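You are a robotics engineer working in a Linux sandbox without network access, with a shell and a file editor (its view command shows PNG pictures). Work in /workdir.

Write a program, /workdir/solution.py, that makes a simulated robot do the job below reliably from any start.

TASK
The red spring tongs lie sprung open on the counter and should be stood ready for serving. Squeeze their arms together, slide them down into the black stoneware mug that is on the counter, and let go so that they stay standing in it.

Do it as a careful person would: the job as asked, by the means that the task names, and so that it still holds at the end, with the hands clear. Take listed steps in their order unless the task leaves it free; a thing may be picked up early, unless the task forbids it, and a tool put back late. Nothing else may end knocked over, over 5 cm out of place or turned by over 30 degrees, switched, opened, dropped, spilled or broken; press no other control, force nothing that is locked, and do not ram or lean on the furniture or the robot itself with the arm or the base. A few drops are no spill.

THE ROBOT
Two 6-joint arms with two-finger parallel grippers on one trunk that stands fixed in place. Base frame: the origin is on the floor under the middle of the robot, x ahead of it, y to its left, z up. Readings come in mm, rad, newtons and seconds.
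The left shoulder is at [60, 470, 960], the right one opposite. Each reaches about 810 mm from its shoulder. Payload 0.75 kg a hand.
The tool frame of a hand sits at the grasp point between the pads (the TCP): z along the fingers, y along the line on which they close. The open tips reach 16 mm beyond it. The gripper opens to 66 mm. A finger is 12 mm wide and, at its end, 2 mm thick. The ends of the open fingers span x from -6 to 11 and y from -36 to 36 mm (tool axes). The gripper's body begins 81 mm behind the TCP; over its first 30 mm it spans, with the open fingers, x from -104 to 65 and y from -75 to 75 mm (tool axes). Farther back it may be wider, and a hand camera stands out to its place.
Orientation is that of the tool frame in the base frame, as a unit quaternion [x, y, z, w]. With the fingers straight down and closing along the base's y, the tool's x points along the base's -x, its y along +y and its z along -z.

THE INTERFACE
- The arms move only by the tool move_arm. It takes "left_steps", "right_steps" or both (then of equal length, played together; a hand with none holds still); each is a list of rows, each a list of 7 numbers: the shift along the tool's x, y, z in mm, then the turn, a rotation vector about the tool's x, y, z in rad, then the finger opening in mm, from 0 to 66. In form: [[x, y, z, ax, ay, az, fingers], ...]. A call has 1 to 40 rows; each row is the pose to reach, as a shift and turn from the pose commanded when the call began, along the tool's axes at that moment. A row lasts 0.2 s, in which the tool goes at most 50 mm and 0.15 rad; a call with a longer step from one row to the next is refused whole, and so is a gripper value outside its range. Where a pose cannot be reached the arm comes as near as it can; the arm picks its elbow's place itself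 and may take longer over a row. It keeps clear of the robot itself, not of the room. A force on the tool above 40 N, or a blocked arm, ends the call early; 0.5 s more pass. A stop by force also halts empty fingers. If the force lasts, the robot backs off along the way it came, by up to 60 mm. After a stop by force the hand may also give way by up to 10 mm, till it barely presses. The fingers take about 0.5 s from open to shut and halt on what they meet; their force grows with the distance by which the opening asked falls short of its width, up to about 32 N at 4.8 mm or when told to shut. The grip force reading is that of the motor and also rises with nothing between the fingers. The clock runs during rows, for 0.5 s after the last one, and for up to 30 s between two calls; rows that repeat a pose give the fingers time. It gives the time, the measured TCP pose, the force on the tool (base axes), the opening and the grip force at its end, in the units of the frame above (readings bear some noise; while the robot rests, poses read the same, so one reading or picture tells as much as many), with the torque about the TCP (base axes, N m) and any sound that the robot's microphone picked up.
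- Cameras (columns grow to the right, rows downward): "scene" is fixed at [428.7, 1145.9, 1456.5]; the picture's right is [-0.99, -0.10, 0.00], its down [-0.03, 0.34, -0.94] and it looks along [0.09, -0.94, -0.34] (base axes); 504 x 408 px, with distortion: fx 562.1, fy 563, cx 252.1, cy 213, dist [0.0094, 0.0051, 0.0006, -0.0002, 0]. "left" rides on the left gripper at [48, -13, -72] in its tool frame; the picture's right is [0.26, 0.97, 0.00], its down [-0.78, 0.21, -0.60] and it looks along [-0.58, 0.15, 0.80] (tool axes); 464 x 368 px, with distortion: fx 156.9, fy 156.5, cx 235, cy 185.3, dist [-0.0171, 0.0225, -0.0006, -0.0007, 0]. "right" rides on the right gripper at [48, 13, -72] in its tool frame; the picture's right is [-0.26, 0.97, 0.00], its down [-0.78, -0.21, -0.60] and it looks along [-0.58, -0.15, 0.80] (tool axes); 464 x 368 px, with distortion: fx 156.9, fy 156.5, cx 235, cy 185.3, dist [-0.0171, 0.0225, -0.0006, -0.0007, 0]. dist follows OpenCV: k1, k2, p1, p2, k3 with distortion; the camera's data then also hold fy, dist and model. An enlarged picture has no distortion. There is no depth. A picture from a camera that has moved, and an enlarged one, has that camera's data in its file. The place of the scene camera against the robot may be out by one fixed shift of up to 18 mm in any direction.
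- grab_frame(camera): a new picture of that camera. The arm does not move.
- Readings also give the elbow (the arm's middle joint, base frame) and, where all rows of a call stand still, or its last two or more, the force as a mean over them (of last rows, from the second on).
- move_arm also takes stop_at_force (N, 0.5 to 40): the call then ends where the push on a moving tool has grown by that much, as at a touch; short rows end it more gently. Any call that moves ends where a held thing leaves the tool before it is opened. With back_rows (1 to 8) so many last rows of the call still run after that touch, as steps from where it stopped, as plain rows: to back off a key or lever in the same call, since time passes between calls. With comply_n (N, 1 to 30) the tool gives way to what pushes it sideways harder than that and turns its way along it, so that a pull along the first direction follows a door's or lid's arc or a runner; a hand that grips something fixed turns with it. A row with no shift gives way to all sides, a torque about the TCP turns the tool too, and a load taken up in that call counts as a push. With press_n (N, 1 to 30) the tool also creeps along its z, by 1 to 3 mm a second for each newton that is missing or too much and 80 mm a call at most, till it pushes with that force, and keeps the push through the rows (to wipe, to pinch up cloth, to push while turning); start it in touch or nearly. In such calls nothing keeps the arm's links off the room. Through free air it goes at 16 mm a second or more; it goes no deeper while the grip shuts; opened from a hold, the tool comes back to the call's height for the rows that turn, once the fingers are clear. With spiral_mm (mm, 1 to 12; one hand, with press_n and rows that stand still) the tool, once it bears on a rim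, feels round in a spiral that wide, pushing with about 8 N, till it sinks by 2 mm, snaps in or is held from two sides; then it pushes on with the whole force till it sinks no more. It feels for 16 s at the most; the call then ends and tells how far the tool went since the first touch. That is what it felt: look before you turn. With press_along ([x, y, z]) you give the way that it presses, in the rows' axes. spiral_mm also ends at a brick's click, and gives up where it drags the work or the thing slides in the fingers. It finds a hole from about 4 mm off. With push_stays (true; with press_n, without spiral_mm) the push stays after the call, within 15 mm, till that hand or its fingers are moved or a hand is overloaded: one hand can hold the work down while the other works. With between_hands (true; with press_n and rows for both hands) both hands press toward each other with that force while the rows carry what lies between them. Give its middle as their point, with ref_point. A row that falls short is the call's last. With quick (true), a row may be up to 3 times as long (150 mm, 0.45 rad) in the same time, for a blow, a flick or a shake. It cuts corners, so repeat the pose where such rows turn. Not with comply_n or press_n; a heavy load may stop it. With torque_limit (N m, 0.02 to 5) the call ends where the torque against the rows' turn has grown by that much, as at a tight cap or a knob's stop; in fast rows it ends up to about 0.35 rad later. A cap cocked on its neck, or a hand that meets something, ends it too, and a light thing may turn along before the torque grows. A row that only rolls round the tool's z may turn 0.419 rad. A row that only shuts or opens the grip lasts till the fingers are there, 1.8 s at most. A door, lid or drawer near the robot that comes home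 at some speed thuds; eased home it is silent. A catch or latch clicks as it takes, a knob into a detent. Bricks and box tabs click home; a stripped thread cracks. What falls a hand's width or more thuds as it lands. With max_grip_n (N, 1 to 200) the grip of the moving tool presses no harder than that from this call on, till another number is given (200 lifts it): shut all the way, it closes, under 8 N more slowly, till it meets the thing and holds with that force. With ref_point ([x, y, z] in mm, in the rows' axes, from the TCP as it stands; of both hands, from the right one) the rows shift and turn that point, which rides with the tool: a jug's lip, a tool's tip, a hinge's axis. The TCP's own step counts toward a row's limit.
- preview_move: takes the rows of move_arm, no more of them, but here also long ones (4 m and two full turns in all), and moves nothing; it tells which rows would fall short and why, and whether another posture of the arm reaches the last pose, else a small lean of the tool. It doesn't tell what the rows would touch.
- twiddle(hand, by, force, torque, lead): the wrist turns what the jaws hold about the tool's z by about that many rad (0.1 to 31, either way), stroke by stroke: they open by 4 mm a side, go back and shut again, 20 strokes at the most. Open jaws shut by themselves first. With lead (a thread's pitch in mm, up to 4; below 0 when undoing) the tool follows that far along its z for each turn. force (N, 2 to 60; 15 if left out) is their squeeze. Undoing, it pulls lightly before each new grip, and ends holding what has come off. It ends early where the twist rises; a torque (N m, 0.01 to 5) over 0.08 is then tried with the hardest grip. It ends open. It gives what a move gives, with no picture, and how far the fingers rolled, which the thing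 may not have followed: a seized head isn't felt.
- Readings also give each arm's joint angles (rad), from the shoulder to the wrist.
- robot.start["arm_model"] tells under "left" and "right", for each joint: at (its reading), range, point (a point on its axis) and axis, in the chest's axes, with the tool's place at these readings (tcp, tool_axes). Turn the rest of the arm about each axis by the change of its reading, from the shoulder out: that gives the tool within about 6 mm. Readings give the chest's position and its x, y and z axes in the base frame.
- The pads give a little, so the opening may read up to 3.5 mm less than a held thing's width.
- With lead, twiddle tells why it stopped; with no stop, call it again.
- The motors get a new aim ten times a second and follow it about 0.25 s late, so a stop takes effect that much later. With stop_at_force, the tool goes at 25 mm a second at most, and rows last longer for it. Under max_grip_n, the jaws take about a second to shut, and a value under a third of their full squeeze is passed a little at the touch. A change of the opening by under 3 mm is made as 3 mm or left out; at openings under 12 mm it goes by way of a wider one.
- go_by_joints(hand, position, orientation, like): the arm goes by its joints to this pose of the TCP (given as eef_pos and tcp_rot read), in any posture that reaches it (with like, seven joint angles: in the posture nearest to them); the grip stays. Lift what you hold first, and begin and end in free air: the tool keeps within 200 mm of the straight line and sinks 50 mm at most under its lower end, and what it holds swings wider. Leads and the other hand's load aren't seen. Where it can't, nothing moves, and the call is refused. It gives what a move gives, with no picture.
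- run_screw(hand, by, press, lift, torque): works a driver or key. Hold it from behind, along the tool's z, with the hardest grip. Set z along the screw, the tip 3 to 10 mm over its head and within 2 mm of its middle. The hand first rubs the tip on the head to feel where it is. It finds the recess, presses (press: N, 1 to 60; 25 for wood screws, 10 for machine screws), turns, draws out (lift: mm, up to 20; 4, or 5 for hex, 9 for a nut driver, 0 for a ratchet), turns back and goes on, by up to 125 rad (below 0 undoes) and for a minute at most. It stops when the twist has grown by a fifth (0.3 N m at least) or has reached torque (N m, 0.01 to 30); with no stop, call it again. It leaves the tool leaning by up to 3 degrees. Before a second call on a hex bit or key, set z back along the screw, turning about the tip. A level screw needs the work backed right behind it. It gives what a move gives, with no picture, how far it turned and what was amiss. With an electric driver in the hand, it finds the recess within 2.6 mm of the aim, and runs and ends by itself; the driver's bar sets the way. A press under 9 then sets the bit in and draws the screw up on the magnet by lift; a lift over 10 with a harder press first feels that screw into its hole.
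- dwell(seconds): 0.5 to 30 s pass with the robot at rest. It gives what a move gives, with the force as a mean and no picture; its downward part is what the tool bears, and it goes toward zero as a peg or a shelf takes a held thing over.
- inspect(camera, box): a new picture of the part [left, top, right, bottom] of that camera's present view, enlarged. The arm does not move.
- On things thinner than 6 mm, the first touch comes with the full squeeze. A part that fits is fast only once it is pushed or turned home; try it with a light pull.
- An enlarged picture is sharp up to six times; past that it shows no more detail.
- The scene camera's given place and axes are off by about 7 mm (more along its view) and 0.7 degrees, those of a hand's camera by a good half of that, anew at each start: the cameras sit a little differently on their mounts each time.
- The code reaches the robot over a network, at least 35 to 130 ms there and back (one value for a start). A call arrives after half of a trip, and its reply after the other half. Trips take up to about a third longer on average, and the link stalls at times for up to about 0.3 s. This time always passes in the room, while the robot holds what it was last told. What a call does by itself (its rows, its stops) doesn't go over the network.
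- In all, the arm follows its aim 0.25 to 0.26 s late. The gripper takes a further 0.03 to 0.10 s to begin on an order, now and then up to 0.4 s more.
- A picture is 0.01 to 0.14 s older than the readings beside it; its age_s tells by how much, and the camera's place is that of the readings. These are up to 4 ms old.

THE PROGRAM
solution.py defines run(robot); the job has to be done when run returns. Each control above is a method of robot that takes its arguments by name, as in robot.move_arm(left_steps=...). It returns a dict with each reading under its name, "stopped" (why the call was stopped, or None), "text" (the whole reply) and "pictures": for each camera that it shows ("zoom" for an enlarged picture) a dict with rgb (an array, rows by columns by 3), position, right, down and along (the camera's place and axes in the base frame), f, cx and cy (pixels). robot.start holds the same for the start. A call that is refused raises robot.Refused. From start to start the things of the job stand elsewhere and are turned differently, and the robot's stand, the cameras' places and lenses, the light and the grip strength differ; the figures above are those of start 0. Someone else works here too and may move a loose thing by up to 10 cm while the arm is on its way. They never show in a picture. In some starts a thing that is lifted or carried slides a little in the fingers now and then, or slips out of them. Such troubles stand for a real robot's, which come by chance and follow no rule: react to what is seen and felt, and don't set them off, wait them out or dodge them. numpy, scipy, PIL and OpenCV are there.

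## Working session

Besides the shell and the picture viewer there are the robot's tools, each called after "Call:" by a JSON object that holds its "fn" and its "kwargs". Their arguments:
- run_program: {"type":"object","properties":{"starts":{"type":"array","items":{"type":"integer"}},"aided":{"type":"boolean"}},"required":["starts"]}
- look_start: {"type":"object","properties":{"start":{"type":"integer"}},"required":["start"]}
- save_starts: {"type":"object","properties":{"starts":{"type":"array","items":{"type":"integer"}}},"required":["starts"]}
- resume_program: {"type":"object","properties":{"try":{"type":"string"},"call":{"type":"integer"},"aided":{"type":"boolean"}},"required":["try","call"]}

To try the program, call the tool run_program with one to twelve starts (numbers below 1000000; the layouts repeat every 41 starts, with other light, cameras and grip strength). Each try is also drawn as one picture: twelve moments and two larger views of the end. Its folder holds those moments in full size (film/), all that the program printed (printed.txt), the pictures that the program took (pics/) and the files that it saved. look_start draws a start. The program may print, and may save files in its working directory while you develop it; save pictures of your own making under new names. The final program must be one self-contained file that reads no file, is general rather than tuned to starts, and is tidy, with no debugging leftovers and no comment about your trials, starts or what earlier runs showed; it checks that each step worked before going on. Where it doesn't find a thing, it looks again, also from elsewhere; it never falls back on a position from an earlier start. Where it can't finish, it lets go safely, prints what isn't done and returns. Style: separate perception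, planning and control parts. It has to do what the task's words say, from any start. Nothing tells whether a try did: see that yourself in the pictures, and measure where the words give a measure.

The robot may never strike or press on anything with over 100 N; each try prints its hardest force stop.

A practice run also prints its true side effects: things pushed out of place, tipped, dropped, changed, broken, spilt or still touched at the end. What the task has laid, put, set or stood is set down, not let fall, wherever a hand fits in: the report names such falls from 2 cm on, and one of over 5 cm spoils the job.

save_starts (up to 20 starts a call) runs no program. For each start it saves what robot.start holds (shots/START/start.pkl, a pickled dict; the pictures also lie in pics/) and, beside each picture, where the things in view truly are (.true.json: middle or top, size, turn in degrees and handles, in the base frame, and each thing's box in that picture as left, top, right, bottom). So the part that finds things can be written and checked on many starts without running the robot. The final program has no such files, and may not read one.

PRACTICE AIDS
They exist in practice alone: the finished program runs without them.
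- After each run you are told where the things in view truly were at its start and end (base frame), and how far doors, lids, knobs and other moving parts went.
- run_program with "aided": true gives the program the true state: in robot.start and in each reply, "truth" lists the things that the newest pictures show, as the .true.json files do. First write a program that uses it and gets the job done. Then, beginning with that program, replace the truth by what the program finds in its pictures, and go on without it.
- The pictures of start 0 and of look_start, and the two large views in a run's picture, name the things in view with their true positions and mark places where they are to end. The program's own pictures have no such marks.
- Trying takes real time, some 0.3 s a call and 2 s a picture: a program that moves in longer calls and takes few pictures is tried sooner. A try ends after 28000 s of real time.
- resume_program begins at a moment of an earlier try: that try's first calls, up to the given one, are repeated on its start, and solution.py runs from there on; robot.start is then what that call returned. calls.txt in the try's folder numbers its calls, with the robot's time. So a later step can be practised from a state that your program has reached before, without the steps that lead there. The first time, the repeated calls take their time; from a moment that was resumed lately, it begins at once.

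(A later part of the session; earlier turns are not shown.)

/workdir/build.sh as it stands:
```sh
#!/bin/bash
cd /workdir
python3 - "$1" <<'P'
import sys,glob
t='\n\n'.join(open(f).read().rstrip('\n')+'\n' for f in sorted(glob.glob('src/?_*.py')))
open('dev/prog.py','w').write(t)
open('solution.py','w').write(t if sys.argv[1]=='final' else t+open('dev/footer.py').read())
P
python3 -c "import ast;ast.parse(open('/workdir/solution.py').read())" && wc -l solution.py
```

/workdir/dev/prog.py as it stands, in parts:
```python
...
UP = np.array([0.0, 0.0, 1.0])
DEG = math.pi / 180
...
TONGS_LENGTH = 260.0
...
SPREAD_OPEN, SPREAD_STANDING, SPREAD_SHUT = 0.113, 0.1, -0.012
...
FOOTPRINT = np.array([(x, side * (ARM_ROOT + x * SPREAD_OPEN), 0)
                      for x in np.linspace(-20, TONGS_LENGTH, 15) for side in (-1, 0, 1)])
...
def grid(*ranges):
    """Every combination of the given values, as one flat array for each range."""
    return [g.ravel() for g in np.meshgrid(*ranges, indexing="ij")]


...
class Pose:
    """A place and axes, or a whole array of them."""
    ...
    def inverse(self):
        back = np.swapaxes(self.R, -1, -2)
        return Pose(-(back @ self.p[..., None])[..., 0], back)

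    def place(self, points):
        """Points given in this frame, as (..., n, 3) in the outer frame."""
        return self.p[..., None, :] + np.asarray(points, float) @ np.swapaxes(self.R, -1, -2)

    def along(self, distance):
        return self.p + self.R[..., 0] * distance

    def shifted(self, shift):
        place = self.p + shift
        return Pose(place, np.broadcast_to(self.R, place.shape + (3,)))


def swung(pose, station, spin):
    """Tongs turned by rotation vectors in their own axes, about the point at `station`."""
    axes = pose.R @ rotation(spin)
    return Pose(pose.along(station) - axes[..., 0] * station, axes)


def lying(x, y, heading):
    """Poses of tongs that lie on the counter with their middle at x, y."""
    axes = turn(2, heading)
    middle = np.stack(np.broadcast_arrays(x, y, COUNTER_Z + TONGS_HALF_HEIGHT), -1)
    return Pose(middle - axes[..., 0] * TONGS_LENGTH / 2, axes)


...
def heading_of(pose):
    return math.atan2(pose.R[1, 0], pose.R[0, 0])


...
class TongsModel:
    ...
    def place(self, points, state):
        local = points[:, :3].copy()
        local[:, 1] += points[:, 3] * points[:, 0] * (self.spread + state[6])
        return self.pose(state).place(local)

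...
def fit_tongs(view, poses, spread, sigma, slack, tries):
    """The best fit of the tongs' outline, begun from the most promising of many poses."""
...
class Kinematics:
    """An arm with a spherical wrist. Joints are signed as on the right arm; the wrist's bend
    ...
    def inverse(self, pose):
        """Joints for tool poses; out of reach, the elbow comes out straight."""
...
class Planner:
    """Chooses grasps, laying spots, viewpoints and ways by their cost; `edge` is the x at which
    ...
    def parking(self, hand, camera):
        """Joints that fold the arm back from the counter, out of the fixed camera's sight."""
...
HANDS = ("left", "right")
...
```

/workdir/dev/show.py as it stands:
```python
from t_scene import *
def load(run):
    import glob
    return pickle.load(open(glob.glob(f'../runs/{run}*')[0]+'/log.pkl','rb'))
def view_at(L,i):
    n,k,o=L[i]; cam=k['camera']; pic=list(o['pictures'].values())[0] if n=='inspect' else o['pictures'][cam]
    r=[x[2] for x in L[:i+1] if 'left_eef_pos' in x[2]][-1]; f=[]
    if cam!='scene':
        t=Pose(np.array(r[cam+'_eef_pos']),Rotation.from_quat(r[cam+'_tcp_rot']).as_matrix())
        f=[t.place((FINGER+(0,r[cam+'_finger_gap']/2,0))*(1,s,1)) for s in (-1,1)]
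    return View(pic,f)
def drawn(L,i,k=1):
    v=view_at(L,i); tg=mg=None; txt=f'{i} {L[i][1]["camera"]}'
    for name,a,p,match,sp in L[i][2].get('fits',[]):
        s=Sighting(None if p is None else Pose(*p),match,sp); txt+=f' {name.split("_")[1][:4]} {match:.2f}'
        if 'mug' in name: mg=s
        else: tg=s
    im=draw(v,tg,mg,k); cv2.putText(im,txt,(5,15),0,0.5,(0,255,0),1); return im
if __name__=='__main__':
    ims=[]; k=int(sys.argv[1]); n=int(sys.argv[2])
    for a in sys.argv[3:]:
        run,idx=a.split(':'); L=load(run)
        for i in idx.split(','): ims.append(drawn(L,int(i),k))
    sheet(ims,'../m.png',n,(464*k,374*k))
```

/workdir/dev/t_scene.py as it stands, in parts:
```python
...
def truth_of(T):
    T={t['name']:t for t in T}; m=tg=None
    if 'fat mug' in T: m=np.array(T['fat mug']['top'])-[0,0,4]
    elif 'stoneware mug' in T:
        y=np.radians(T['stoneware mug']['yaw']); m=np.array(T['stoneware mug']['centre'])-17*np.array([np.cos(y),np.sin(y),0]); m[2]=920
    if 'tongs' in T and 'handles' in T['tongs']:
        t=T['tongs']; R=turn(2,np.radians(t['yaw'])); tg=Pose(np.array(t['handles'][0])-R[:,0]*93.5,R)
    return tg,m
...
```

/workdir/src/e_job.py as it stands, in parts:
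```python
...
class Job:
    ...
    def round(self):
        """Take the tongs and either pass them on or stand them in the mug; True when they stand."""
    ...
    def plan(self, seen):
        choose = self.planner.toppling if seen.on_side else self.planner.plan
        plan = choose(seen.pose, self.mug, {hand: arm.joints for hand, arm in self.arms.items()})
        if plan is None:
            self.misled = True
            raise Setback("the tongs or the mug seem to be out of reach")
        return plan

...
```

```bash
cd /workdir; grep -v -E "find_mug" runs/027_start57/events.txt | head -75 | cut -c1-160
```

```text
[6] locate_edge 336.0
[7] find_lying_tongs scene grab 0.87 [601. 222. 937.] dir [-0.22 -0.97  0.01] sp 0.112 err [  3. -24.   2.] 0.2s
[7] plan left s120 p5 r14 f0 relay True
[8] follow right [ 296. -470. 1186.] err [-3.6  0.1  5.5] q [ 0.  -0.6  1.7 -0.   1.6  0. ] F14 gap 65.9 t6.4
[9] follow left [ 519.  239. 1069.] err [1.8 0.6 0.3] q [-0.5  0.4  1.  -0.   1.5  1.4] F19 gap 65.9 t12.6
[10] find_lying_tongs left grab 0.93 [592. 249. 939.] dir [-0.22 -0.97 -0.03] sp 0.107 err [-6.  3.  4.] 0.2s
[10] plan left s120 p-5 r14 f0 relay True
[10] approach sweep 0.0 neighbours 8 gap 83
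[11] follow left [572. 219. 996.] err [-1.1  0.1 -1.3] q [-0.5  0.7  0.8  0.2  1.5  1.3] F26 gap 65.9 t15.8
[12] track_lying_tongs left grab 0.00  0.1s
[13] follow left [ 533.  239. 1041.] err [ 1.   0.1 -3.7] q [-0.5  0.5  1.   0.2  1.5  1.3] F23 gap 65.9 t17.9
[14] follow left [ 295.  471. 1188.] err [-5.5  1.   7.7] q [ 0.  -0.6  1.7 -0.   1.6  0. ] F12 gap 65.9 t24.1
[16] find_lying_tongs scene grab 0.87 [603. 140. 937.] dir [-0.45 -0.89  0.01] sp 0.109 err [  3. -27.   2.] 0.3s
[16] plan left s105 p0 r21 f0 relay True
[17] follow left [ 517.  176. 1062.] err [ 0.5 -2.6 -8.4] q [-0.6  0.4  1.   0.   1.4  1.4] F20 gap 65.9 t32.4
[18] find_lying_tongs left grab 0.89 [595. 167. 933.] dir [-0.44 -0.9  -0.02] sp 0.111 err [-5. -0. -2.] 0.2s
[18] plan left s105 p-10 r21 f0 relay True
[18] approach sweep 0.0 neighbours 0 gap inf
[19] follow left [565. 153. 992.] err [-1.8 -0.6 -0.5] q [-0.6  0.7  0.9  0.3  1.3  1.3] F22 gap 65.9 t35.4
[20] track_lying_tongs left grab 0.83 [595. 168. 935.] dir [-0.44 -0.9  -0.03] sp 0.108 err [-5.  1. -0.] 0.1s
[21] follow left [576. 155. 971.] err [-0.1 -0.4 -1.8] q [-0.6  0.7  0.9  0.3  1.3  1.3] F13 gap 65.9 t37.0
[22] track_lying_tongs left grab 0.84 [595. 169. 935.] dir [-0.44 -0.9  -0.04] sp 0.109 err [-5.  2.  0.] 0.1s
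[23] follow left [585. 157. 952.] err [-0.   0.4 -0.9] q [-0.6  0.7  0.9  0.3  1.2  1.3] F3 gap 65.9 t38.6
[24] track_lying_tongs left grab 0.81 [596. 169. 935.] dir [-0.44 -0.9  -0.03] sp 0.108 err [-4.  2. -0.] 0.1s
[25] grip left gap 47.0 0.4
[26] touch_down [589. 156. 949.] F[ 5. -3.  7.] t43.3
[27] grip left gap 3.0 33.2
[28] grip left gap 65.9 0.1
[29] follow left [566. 155. 978.] err [ -2.2  -0.1 -13.7] q [-0.7  0.7  0.9  0.3  1.3  1.3] F19 gap 65.9 t50.4
[30] follow left [ 527.  178. 1048.] err [-1.  -0.2  3.1] q [-0.7  0.5  1.   0.3  1.3  1.3] F21 gap 65.9 t52.2
[31] follow left [ 292.  470. 1187.] err [-7.8  0.2  7.3] q [ 0.  -0.6  1.7 -0.   1.6 -0. ] F5 gap 65.9 t58.8
[33] find_lying_tongs scene grab 0.82 [619. 157. 950.] dir [-0.3  -0.95 -0.  ] sp 0.110 err [ 2. -3. 15.] 0.6s
[33] plan left s105 p10 r21 f0 relay True
[34] follow left [ 536.  200. 1061.] err [  2.   -0.4 -10.1] q [-0.5  0.4  1.  -0.1  1.3  1.4] F19 gap 65.9 t67.0
[35] find_lying_tongs left grab 0.85 [615. 161. 931.] dir [-0.32 -0.95  0.02] sp 0.112 err [-2.  1. -4.] 0.4s
[35] plan left s105 p5 r21 f0 relay True
[35] approach sweep 0.0 neighbours 0 gap inf
[36] follow left [596. 164. 990.] err [ 0.4  0.7 -1.4] q [-0.5  0.7  0.7 -0.   1.3  1.4] F27 gap 65.9 t70.3
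[37] track_lying_tongs left grab 0.84 [614. 162. 933.] dir [-0.31 -0.95 -0.01] sp 0.112 err [-3.  2. -2.] 0.1s
[38] follow left [600. 158. 971.] err [ 0.1  1.1 -0.7] q [-0.5  0.8  0.8  0.   1.2  1.4] F6 gap 65.9 t72.1
[39] track_lying_tongs left grab 0.86 [613. 162. 934.] dir [-0.31 -0.95 -0.02] sp 0.111 err [-4.  2. -1.] 0.1s
[40] follow left [606. 153. 952.] err [ 0.  -0.5  0.2] q [-0.5  0.8  0.7  0.   1.2  1.4] F26 gap 65.9 t73.7
[41] track_lying_tongs left grab 0.86 [613. 161. 934.] dir [-0.31 -0.95 -0.02] sp 0.112 err [-4.  1. -1.] 0.0s
[42] grip left gap 47.0 0.1
[43] touch_down [608. 151. 945.] F[14. -7. 17.] t78.3
[44] grip left gap 11.5 33.0
[45] follow left [ 545.  189. 1033.] err [ -0.3   0.3 -12.2] q [-0.5  0.5  1.   0.   1.3  1.4] F23 gap 11.5 t81.9
[46] STOP stopped in row 40 (left hand): the held thing left the tool; the commanded pose is now the measured one
[47] grip left gap 65.9 0.1
[48] follow left [ 296.  474. 1188.] err [-4.4  3.5  7.6] q [ 0.  -0.6  1.7 -0.   1.6  0. ] F12 gap 65.9 t102.2
[50] find_lying_tongs scene grab 0.84 [567. -43. 941.] dir [0.97 0.23 0.02] sp 0.112 err [  4. -14.   6.] 0.8s
[50] plan right s120 p35 r7 f0 relay False
[51] follow right [ 545.  -61. 1046.] err [  0.8   2.4 -15.3] q [ 0.8  0.7  0.7 -0.2  1.2  0.6] F32 gap 65.9 t109.6
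[52] find_lying_tongs right grab 0.89 [567. -26. 934.] dir [0.98 0.18 0.02] sp 0.110 err [ 4.  3. -1.] 0.2s
[52] plan right s105 p35 r7 f0 relay False
[52] approach sweep 0.0 neighbours 0 gap inf
[53] follow right [544. -35. 986.] err [0.7 0.4 2.5] q [ 0.8  0.7  0.9 -0.3  1.   0.8] F5 gap 65.9 t112.5
[54] track_lying_tongs right grab 0.91 [567. -25. 934.] dir [0.98 0.19 0.01] sp 0.112 err [ 4.  4. -1.] 0.0s
[55] follow right [555. -30. 966.] err [-0.1 -1.  -0.8] q [ 0.8  0.8  0.8 -0.3  1.   0.7] F32 gap 65.9 t114.1
[56] track_lying_tongs right grab 0.89 [567. -24. 935.] dir [0.98 0.19 0.02] sp 0.112 err [4. 5. 0.] 0.0s
[57] follow right [569. -24. 950.] err [0.4 0.3 0.3] q [ 0.8  0.9  0.6 -0.3  1.1  0.7] F35 gap 65.9 t115.7
[58] track_lying_tongs right grab 0.87 [569. -23. 937.] dir [0.98 0.19 0.  ] sp 0.114 err [6. 6. 2.] 0.0s
[59] grip right gap 45.1 0.1
[60] touch_down [570. -23. 942.] F[-14. -14.   1.] t120.2
[61] grip right gap 11.5 33.0
[62] follow right [ 536.  -51. 1031.] err [ -0.5   1.7 -13.7] q [ 0.8  0.7  0.8 -0.3  1.2  0.7] F15 gap 11.5 t124.0
[62] INJECT mug [-88. -23.   0.]
[64] follow right [ 400. -211. 1224.] err [-5.3 -2.9  4.4] q [ 1.   0.2  1.1 -1.   1.7 -1.8] F23 gap 11.5 t133.8
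[65] follow left [ 408.   62. 1197.] err [ 5.8 -1.7 -3.7] q [-0.6  0.3  0.9 -0.9  1.4  1. ] F22 gap 65.9 t140.0
[66] find_held_tongs left insp 0.69 [ 396. -212. 1233.] dir [ 0.01  0.01 -1.  ] sp -0.014 err [-12.  -9.   5.] 0.3s
[66] corrected tips [ -4.  -1. 142.] -> [-92. -39. 136.] spin [-0. -1.  0.] misfit 10.5 from [[-92.0, -43.0, 135.0]] true foot 138.0 tilt 91
[67] follow left [ 168.   47. 1233.] err [-2.1  2.8  4.9] q [-1.5 -0.2  1.5  0.5  1.  -0.7] F14 gap 65.9 t144.7
[68] find_held_tongs left insp 0.46 [ 391. -213. 1224.] dir [ 0.   -0.01 -1.  ] sp -0.014 err [-16.  -9.  -5.] 0.3s
[68] corrected tips [ -5.  -1. 142.] -> [-92. -43. 135.] spin [0. 0. 1.] misfit 11.1 from [[-92.0, -43.0, 135.0], [-97.0, -39.0, 137.0]] true foot 139.0 tilt 91
[69] follow left [ 409.   62. 1196.] err [ 0.8 -0.3 -1.2] q [-0.6  0.3  1.  -0.9  1.4  1. ] F16 gap 65.9 t149.5
```

View /workdir/runs/027_start57/film.png

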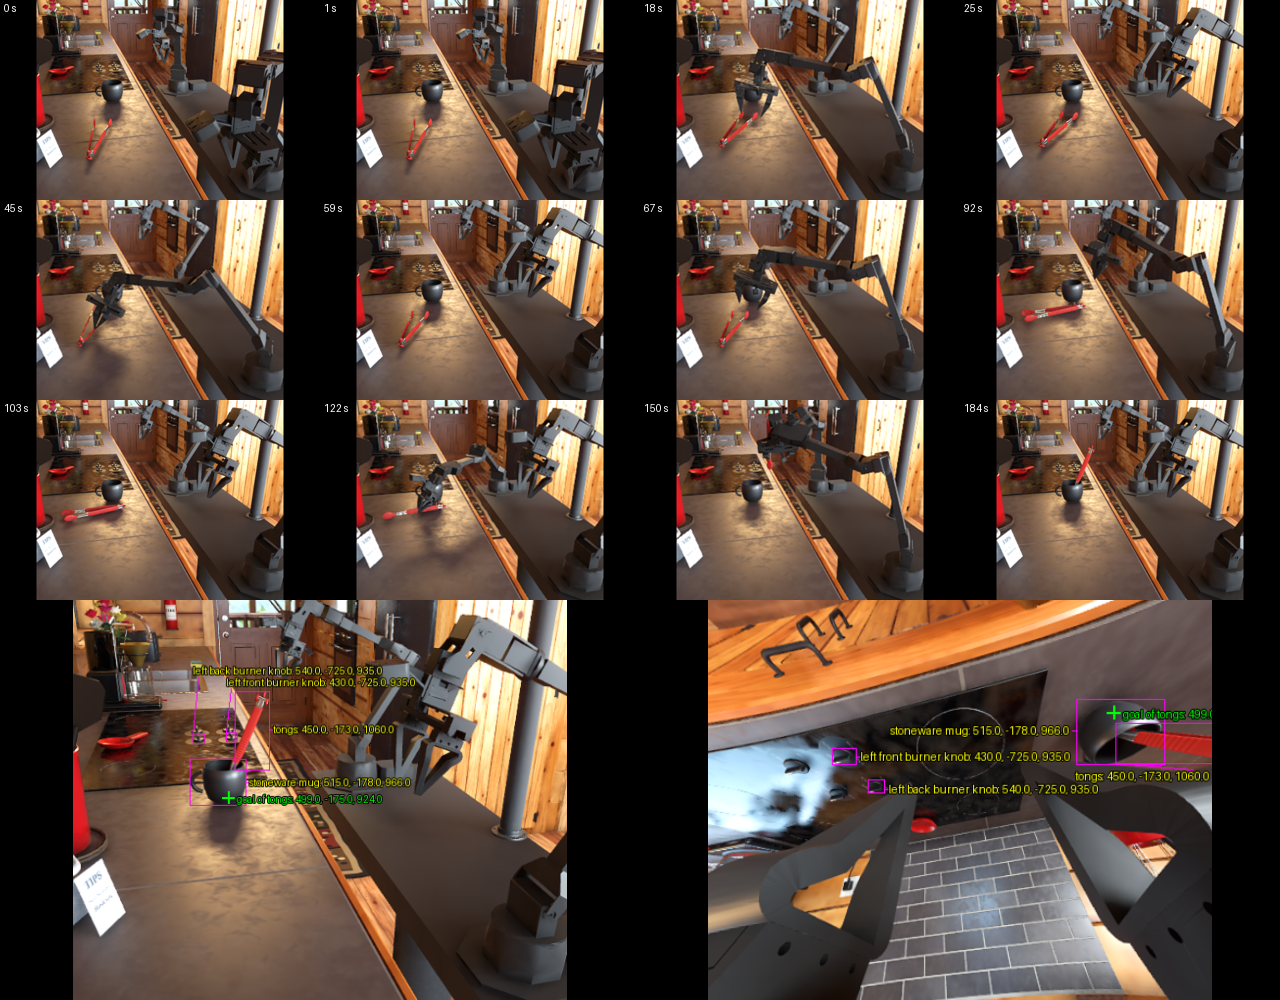

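```bash
cd /workdir/dev; cat > t_touch.py <<'P'
from show import *
import glob,os,re
rows=[]
for d in sorted(glob.glob('../runs/0[1-9][0-9]_*')):
    if not os.path.exists(d+'/log.pkl'): continue
    L=pickle.load(open(d+'/log.pkl','rb')); last=None
    for i,(nm,k,o) in enumerate(L):
        for f in o.get('fits',[]):
            if f[0]=='track_lying_tongs' and f[2] is not None: last=(i,Pose(*f[2]))
        if nm=='move_arm' and k.get('press_n') and last and i-last[0]<=3:
            h='left' if 'left_steps' in k else 'right'
            P=lambda o:Pose(np.array(o[h+'_eef_pos']),Rotation.from_quat(o[h+'_tcp_rot']).as_matrix())
            t=P(o); g=o[h+'_finger_gap']; tips=t.place([(x,sy*(g/2+1),16) for x in(-6,9) for sy in(-1,1)])[:,2]
            t0=P(L[i-1][2]); rel=last[1].inverse()@t
            nxt=[x[2] for x in L[i+1:i+5] if x[0]=='move_arm']
            gap=min(x[h+'_finger_gap'] for x in nxt)
            roll=np.degrees(np.arcsin(t.R[2,1]))
            rows.append((os.path.basename(d),i,tips.min()-920,tips.max()-920,last[1].along(120)[2]-935,t0.p[2]-t.p[2],roll,rel.p[0],rel.p[1],gap,np.linalg.norm(o[h+'_force'])))
R=np.array([r[2:] for r in rows]); print(len(R),'lowtip',R[:,0].mean().round(1),R[:,0].std().round(1),'vis',R[:,2].mean().round(1),R[:,2].std().round(1),'corr',np.corrcoef(R[:,0],R[:,2])[0,1].round(2),'diff sd',(R[:,0]-R[:,2]).std().round(1))
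print('pct lowtip',np.percentile(R[:,0],[0,5,25,50,75,95,100]).round(1),'diff',np.percentile(R[:,0]-R[:,2],[0,5,25,50,75,95,100]).round(1),'went',np.percentile(R[:,3],[0,5,25,50,75,95,100]).round(1))
print('run i low high vis went roll st y gap F')
for r in rows:
    if abs(r[6])>10 or r[9]<11.6 or r[9]>14: print(r[0],r[1],np.round(r[2:],1))
P
python3 t_touch.py
```

```text
86 lowtip -0.1 2.0 vis 0.7 4.5 corr 0.53 diff sd 3.9
pct lowtip [-4.1 -3.1 -1.9 -0.2  1.3  3.6  5.5] diff [-12.9  -7.7  -3.3  -0.6   1.7   4.8   8.8] went [-0.2 -0.1  2.8  6.2  8.7 14.1 17.9]
run i low high vis went roll st y gap F
012_start12 15 [ -3.7   5.9  -3.7   7.7  -1.7 101.7   1.1  11.4   8.2]
012_start12 37 [ 8.000e-01  8.000e-01  4.000e+00  7.900e+00 -1.000e-01  1.077e+02
  6.000e-01  1.120e+01  1.850e+01]
012_start19 28 [ -0.7   3.2  -0.4   2.4   2.3 104.9  -1.1  11.5  20.9]
012_start2 25 [ -0.3  14.5   0.9   8.  -17.3 107.   -0.8  11.5  19.6]
012_start2 132 [  3.7  12.1   1.1   4.2   2.  118.2   3.9  11.2  21. ]
012_start21 28 [  1.2   6.2   1.7   5.5   4.2 105.4   1.1  11.2  22.4]
012_start27 26 [  1.    3.9   3.7   9.1   2.1 116.7  -2.4  10.7   7.3]
012_start28 28 [ -0.2   4.3   0.5   6.3   3.9 117.   -2.5  10.8  18.5]
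012_start4 21 [ -1.6   5.5  -4.8   0.3   4.1 113.7  -0.3  11.2  19.3]
012_start4 126 [ -0.3   4.2  -2.2   4.3   1.3 121.9  -0.5  10.8  11.5]
012_start9 27 [ -2.1   2.1  -5.6   3.   -1.7 117.6  -0.4  10.9  22.1]
013_start15 18 [  1.4  17.4   3.8   6.4  13.3 121.1  -0.9  11.2  23.4]
013_start15 42 [ -1.4   7.    2.    7.6  -2.6 113.9   0.8  11.2  12.2]
013_start16 17 [ -0.   12.4   4.    8.6  13.5 122.1  -1.7  10.6  21.1]
013_start16 42 [ -0.   12.1  -1.3   1.9  -6.8 112.6  -2.7  10.9  16.3]
013_start17 15 [-1.000e-01  7.300e+00 -8.100e+00  1.200e+00  9.000e+00  1.059e+02
  6.000e-01  1.150e+01  2.540e+01]
013_start18 24 [  0.8   6.5   0.2   6.5   0.3 120.4  -0.6  11.   22.9]
013_start18 47 [ 2.700e+00  9.800e+00  4.000e-01 -1.000e-01 -2.300e+00  1.146e+02
  6.000e-01  1.080e+01  2.140e+01]
013_start20 16 [  1.    8.1   3.4  10.5  -6.3 106.1   0.9  11.2  15. ]
013_start21 25 [  1.    5.7   2.6   5.8   3.7 104.2   1.7  11.2  19.5]
013_start4 22 [ -0.8   8.   -3.6   1.7   6.2 115.8  -0.4  11.2  15.6]
014_start22 23 [ -2.5  18.   -1.8   4.6 -16.7  96.5   2.9  12.   23.7]
014_start23 15 [  1.3  10.    2.7   3.4   3.8 121.6   0.8  10.5  18.5]
014_start23 38 [ -3.2   6.2  -7.3   0.   -5.6 114.1   1.9  11.2   7.1]
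014_start24 15 [ -1.3   4.1   1.4   8.3   3.  123.6  -2.1  10.8  21. ]
014_start24 39 [ -3.7   5.6  -4.4   3.8  -3.6 116.6  -2.3  10.8  12.8]
014_start25 16 [  0.4   8.1  -3.6   0.4   3.1 123.4   1.3  11.2  14.5]
014_start25 40 [ -2.9   5.4  -3.1   6.8  -2.3 117.6  -1.5  11.2  15.2]
014_start26 24 [ -1.6   2.6   2.6   9.2   2.4 118.9   1.6  10.8  21.7]
014_start29 16 [  0.3   4.4   7.4  13.6   5.1 104.3   1.9  11.2   5.8]
014_start30 20 [ -1.7   6.9  -2.5   0.4   8.5 117.4  -0.5  10.9   8.7]
014_start30 44 [ -2.2   8.3  -4.3   2.2  -5.2 116.2  -1.4  11.2  19.7]
014_start42 25 [  2.6  15.4   5.8   7.3   8.2 116.9  -1.6  11.2  22.9]
014_start44 22 [  1.6   7.3   2.1   5.3   1.7 116.4   1.   11.2  20.8]
015_start43 23 [ -0.5   3.2   1.1   3.6   4.2 106.2   2.2   0.   10.2]
015_start43 42 [ -0.2   4.9   1.6   4.7   6.1 105.2   0.9  11.5  16.9]
015_start45 18 [ -0.7   8.3  -3.1   1.8   6.7 113.9   0.6   0.    8.3]
015_start45 39 [ -0.3   9.4  -0.6   1.3   8.9 114.9   1.1  10.7   8.7]
015_start47 27 [-1.000e-01  9.200e+00  7.800e+00  1.410e+01  8.700e+00  1.194e+02
 -1.400e+00  1.090e+01  6.700e+00]
015_start47 47 [ -0.3   5.3   5.7  10.    5.  118.2   1.1  10.9  16.8]
015_start48 24 [  0.5   6.8   0.9   5.1   1.3 123.    1.3   0.   20.4]
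015_start48 43 [  0.9   6.2   1.2   3.    1.8 122.4   2.3  10.8  19.8]
015_start48 65 [ -4.1   3.7  -3.4   3.7  -3.8 114.3   0.8  11.   22.9]
015_start49 40 [-3.000e-01  9.600e+00  4.600e+00  5.700e+00  1.100e+01  1.164e+02
  1.000e-01  1.100e+01  2.190e+01]
015_start54 24 [  5.5  12.    3.4  12.1   3.8 118.8  -2.1   0.    6.3]
015_start55 15 [  0.8   7.7  13.6  17.9   5.6 120.4  -4.   10.9  20.1]
015_start55 34 [  1.5   7.8  13.9  17.1   4.1 118.2  -0.3  10.9   7.5]
016_start0 18 [  4.1  12.    4.6   6.    0.2 104.4   1.7  11.4  11.1]
016_start12 28 [ -2.4   5.5  -5.4   6.1   2.3 106.1   0.7  11.2   8.2]
016_start12 52 [  1.4  13.6   4.3  10.5 -12.4 106.2   0.2  11.2  19.5]
016_start5 44 [ 1.000e-01  7.700e+00  3.300e+00  6.600e+00 -7.500e+00  1.188e+02
 -6.000e-01  1.110e+01  2.030e+01]
016_start63 18 [ -2.1   9.1   0.3  11.4  -6.1 115.6  -1.   10.8  13. ]
016_start82 26 [  1.9   8.7   5.5  11.   -0.7 118.2   1.   10.8   6.4]
016_start82 55 [  2.    9.1   4.2   4.4  -6.6 104.5  -1.8  10.8  26.2]
018_start22 27 [ -2.5  17.8  -0.6   9.9 -16.6  96.8   1.   12.4   9.7]
019_start46 42 [ -2.2   5.8   3.    8.7   3.3 114.2   0.9  11.2  19.4]
022_start54 37 [3.000e-01 1.110e+01 4.300e+00 6.900e+00 9.100e+00 1.181e+02 1.000e-01
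 1.100e+01 2.660e+01]
024_start46 30 [-2.4 16.5  1.   8.5 15.1 98.5 -1.6 11.9 26.4]
025_start54 43 [ -2.2  13.6  -0.3   9.7 -15.2 120.    2.   11.   19.1]
026_start22 27 [ -2.6  18.1  -2.4   2.8 -17.   96.2   2.6  12.4  22.8]
027_start50 43 [ -2.1   6.2  -6.7  -0.2  -5.7 117.2   0.4  11.1  20. ]
027_start51 21 [  4.4  11.6   8.8  10.    0.4 121.1   1.7  10.8  10.3]
027_start51 43 [ -0.2   6.3   8.1  15.9   1.6 119.3  -0.3  11.    9.8]
027_start57 26 [  3.3  25.8  -1.    1.2  23.1 108.2  -0.6   3.    9.3]
027_start57 43 [  0.6  20.6  -1.5   7.4  22.7 104.5  -1.4   0.   22.8]
027_start57 60 [ 2.5 14.6  1.6  8.2  3.8 94.5 -0.6 11.5 20.4]
027_start58 19 [ -0.4   7.4   1.5   2.5   8.2 105.9   2.   11.3  22.2]
027_start59 18 [ -1.4   9.9  -0.4   3.2   6.8 119.   -0.2  11.   20.9]
027_start59 40 [  2.2  10.2  -6.5   0.5   1.  116.9  -3.4  10.8  15.7]
027_start62 20 [ 1.60e+00  5.50e+00 -3.40e+00 -1.00e-01  2.40e+00  1.04e+02  6.50e+00
  1.15e+01  1.48e+01]
027_start66 23 [ -2.1   7.5  -7.9  -0.2   3.3 122.   -0.3  11.2  15.8]
027_start66 48 [ -1.1   5.9  -1.    7.2  -1.2 101.4  -0.7  11.2   7.3]
```

```bash
cd /workdir; ./build.sh dev; cd dev; cat > t_nudge.py <<'P'
from t_scene import *
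from multiprocessing import Pool
from collections import Counter
back={0,2,5,12,14,20,22}
def one(i):
    rng=np.random.default_rng(i+100*int(sys.argv[1])); res=[]
    s=pickle.load(open(f'../shots/{i}/start.pkl','rb'))
    tg0,m=truth_of(sum([json.load(open(f'../shots/{i}/pics/000_{c}.true.json'))['things'] for c in ('scene','left','right')],[]))
    P=Planner({h:Kinematics(s['arm_model'][h],np.array(s['chest position'])) for h in HANDS}); P.edge=330+50*(i in back)
    J={h:P.parking(h,np.array(s['pictures']['scene']['position'])) for h in HANDS}
    for k in range(11):
        a=rng.uniform(0,6.283); d=rng.uniform(55,100)*np.array([np.cos(a),np.sin(a),0])
        tg=tg0 if k==0 else lying(*(tg0.along(130)+d)[:2],heading_of(tg0)+rng.uniform(-38,38)*DEG)
        c=tg.place(FOOTPRINT)
        if np.linalg.norm((c-m)[:,:2],axis=1).min()<60 or c[:,0].min()<P.edge-15: continue
        p=P.plan(tg,m,J)
        res.append((i,k,tg.along(130)[:2].round().tolist(),round(heading_of(tg)/DEG),None if p is None else (p.hand[0],int(p.grasp.station),round(p.grasp.pitch/DEG),round(p.grasp.roll/DEG),getattr(p,'relay',0),getattr(p,'sweep',None))))
    return res
if __name__=='__main__':
    R=sum(Pool(4).map(one,range(31)),[])
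    for name,S in (('unmoved',[r for r in R if r[1]==0]),('nudged',[r for r in R if r[1]])):
        print(name,len(S),sorted(Counter((0,0) if r[4] is None else (abs(r[4][3]),r[4][1]) for r in S).items()))
    for r in R:
        if r[4] is None or abs(r[4][3])>15 or r[4][1]<100: print(r)
P
OMP_NUM_THREADS=1 python3 t_nudge.py 1
```

```text
1777 solution.py
unmoved 27 [((0, 105), 6), ((0, 120), 12), ((7, 105), 3), ((7, 120), 3), ((14, 105), 1), ((14, 120), 2)]
nudged 246 [((0, 0), 1), ((0, 75), 1), ((0, 105), 47), ((0, 120), 101), ((0, 133), 4), ((7, 105), 22), ((7, 120), 18), ((7, 133), 5), ((14, 75), 5), ((14, 105), 16), ((14, 120), 12), ((14, 133), 2), ((21, 75), 1), ((21, 105), 10), ((21, 120), 1)]
(2, 1, [631.0, 216.0], -109, ('l', 105, 0, 21, False, 0.0))
(2, 5, [689.0, 232.0], -91, ('l', 105, 30, 21, False, 0.0))
(2, 7, [654.0, 247.0], -114, ('l', 105, 0, 21, False, 0.0))
(2, 8, [683.0, 307.0], -117, ('l', 105, -10, 21, False, 0.0))
(3, 3, [492.0, -151.0], 15, ('r', 75, 25, -14, False, 0.0))
(5, 7, [553.0, 68.0], 50, ('r', 75, 30, 0, False, 0.0))
(9, 8, [468.0, -178.0], 59, ('r', 75, 25, -14, False, 0.0))
(11, 7, [622.0, 135.0], -135, ('l', 120, -25, 21, True, 0.0))
(12, 4, [711.0, 97.0], -7, ('l', 75, 35, -14, True, 0.0))
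(12, 5, [745.0, 178.0], -53, ('l', 75, 35, 14, True, 0.0))
(12, 6, [705.0, 93.0], -9, ('l', 75, 35, -14, True, 0.0))
(16, 1, [684.0, 184.0], -102, None)
(16, 7, [600.0, 126.0], -126, ('l', 105, -20, 21, True, 0.0))
(17, 9, [651.0, 307.0], 77, ('l', 105, 0, -21, False, 0.0))
(22, 8, [665.0, 131.0], 34, ('l', 75, 30, -21, False, 0.0))
(22, 10, [633.0, 80.0], 11, ('l', 105, 25, -21, False, 0.0))
(25, 2, [465.0, -13.0], -145, ('l', 105, -25, 21, True, 0.0))
(25, 9, [467.0, 2.0], -146, ('l', 105, -25, 21, True, 0.0))
(26, 8, [639.0, 202.0], -124, ('l', 105, -5, 21, False, 0.0))
```

```bash
cd /workdir/dev; cat > t_depth.py <<'P'
from show import *
import glob,os
from multiprocessing import Pool
def raw(view,guess):
    along, across, swing = grid([-8, 0, 8], np.arange(-18, 19, 3.0), np.arange(-8, 9, 2) * DEG)
    poses = swung(guess, TONGS_LENGTH / 2, swing[:, None] * UP)
    poses = poses.shifted(np.c_[along, across] @ guess.R[:, :2].T)
    return fit_tongs(view, poses, SPREAD_OPEN, (12, 12, 5, 3 * DEG, 3 * DEG, 6 * DEG, 0.006), 3, 4)
def los(view,t,w=1):
    pt=t.along(115); ray=pt-view.eye
    return t.shifted(w*ray*(935-pt[2])/ray[2])
def one(d):
    if not os.path.exists(d+'/log.pkl'): return []
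    L=pickle.load(open(d+'/log.pkl','rb')); out=[]; T={}; g=None
    for i,(nm,k,o) in enumerate(L):
        for t in o.get('truth',[]) or []: T[t['name']]=t
        for f in o.get('fits',[]):
            if f[2] is None: continue
            if f[0]=='find_lying_tongs' and k['camera']!='scene': g=los(view_at(L,i),Pose(*f[2])); g2=g
            if f[0]=='track_lying_tongs' and g is not None and 'tongs' in T:
                v=view_at(L,i); s=raw(v,g)
                if s.pose is None: continue
                ch=(g.inverse()@s.pose).along(130)-(130,0,0)
                g=los(v,s.pose)
                s2=raw(v,g2)
                if s2.pose is None: continue
                p=los(v,s2.pose); c2=(g2.inverse()@p).along(130)-(130,0,0); g2=p.shifted(-g2.R[:,0]*c2[0]*0.6)
                tg,_=truth_of(list(T.values()))
                if tg is None: continue
                e=lambda p:(tg.inverse()@p).along(115)-(115,0,0)
                if i+2<len(L) and L[i+2][1].get('press_n'): out.append(np.r_[e(Pose(*f[2])),e(g),e(g2),s.match,f[3]])
    return out
if __name__=='__main__':
    R=np.array(sum(Pool(4).map(one,sorted(glob.glob('../runs/0[1-9][0-9]_*'))),[]))
    np.set_printoptions(suppress=True,linewidth=150); print(len(R)); print(R.mean(0).round(2)); print(R.std(0).round(1)); print(np.abs(R).max(0).round(1)); print(R.min(0).round(2))
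P
OMP_NUM_THREADS=1 python3 t_depth.py
```

```text
86
[0.53 0.29 0.94 1.79 0.55 0.09 0.21 0.56 0.16 0.82 0.82]
[5.8 3.6 4.7 8.8 3.6 0.5 6.7 3.6 0.5 0.1 0.1]
[21.3 10.1 17.7 24.  10.5  4.  15.3 10.6  4.   0.9  0.9]
[-11.52 -10.07  -8.42 -19.76 -10.54  -0.   -14.53 -10.63  -0.22   0.55   0.61]
```

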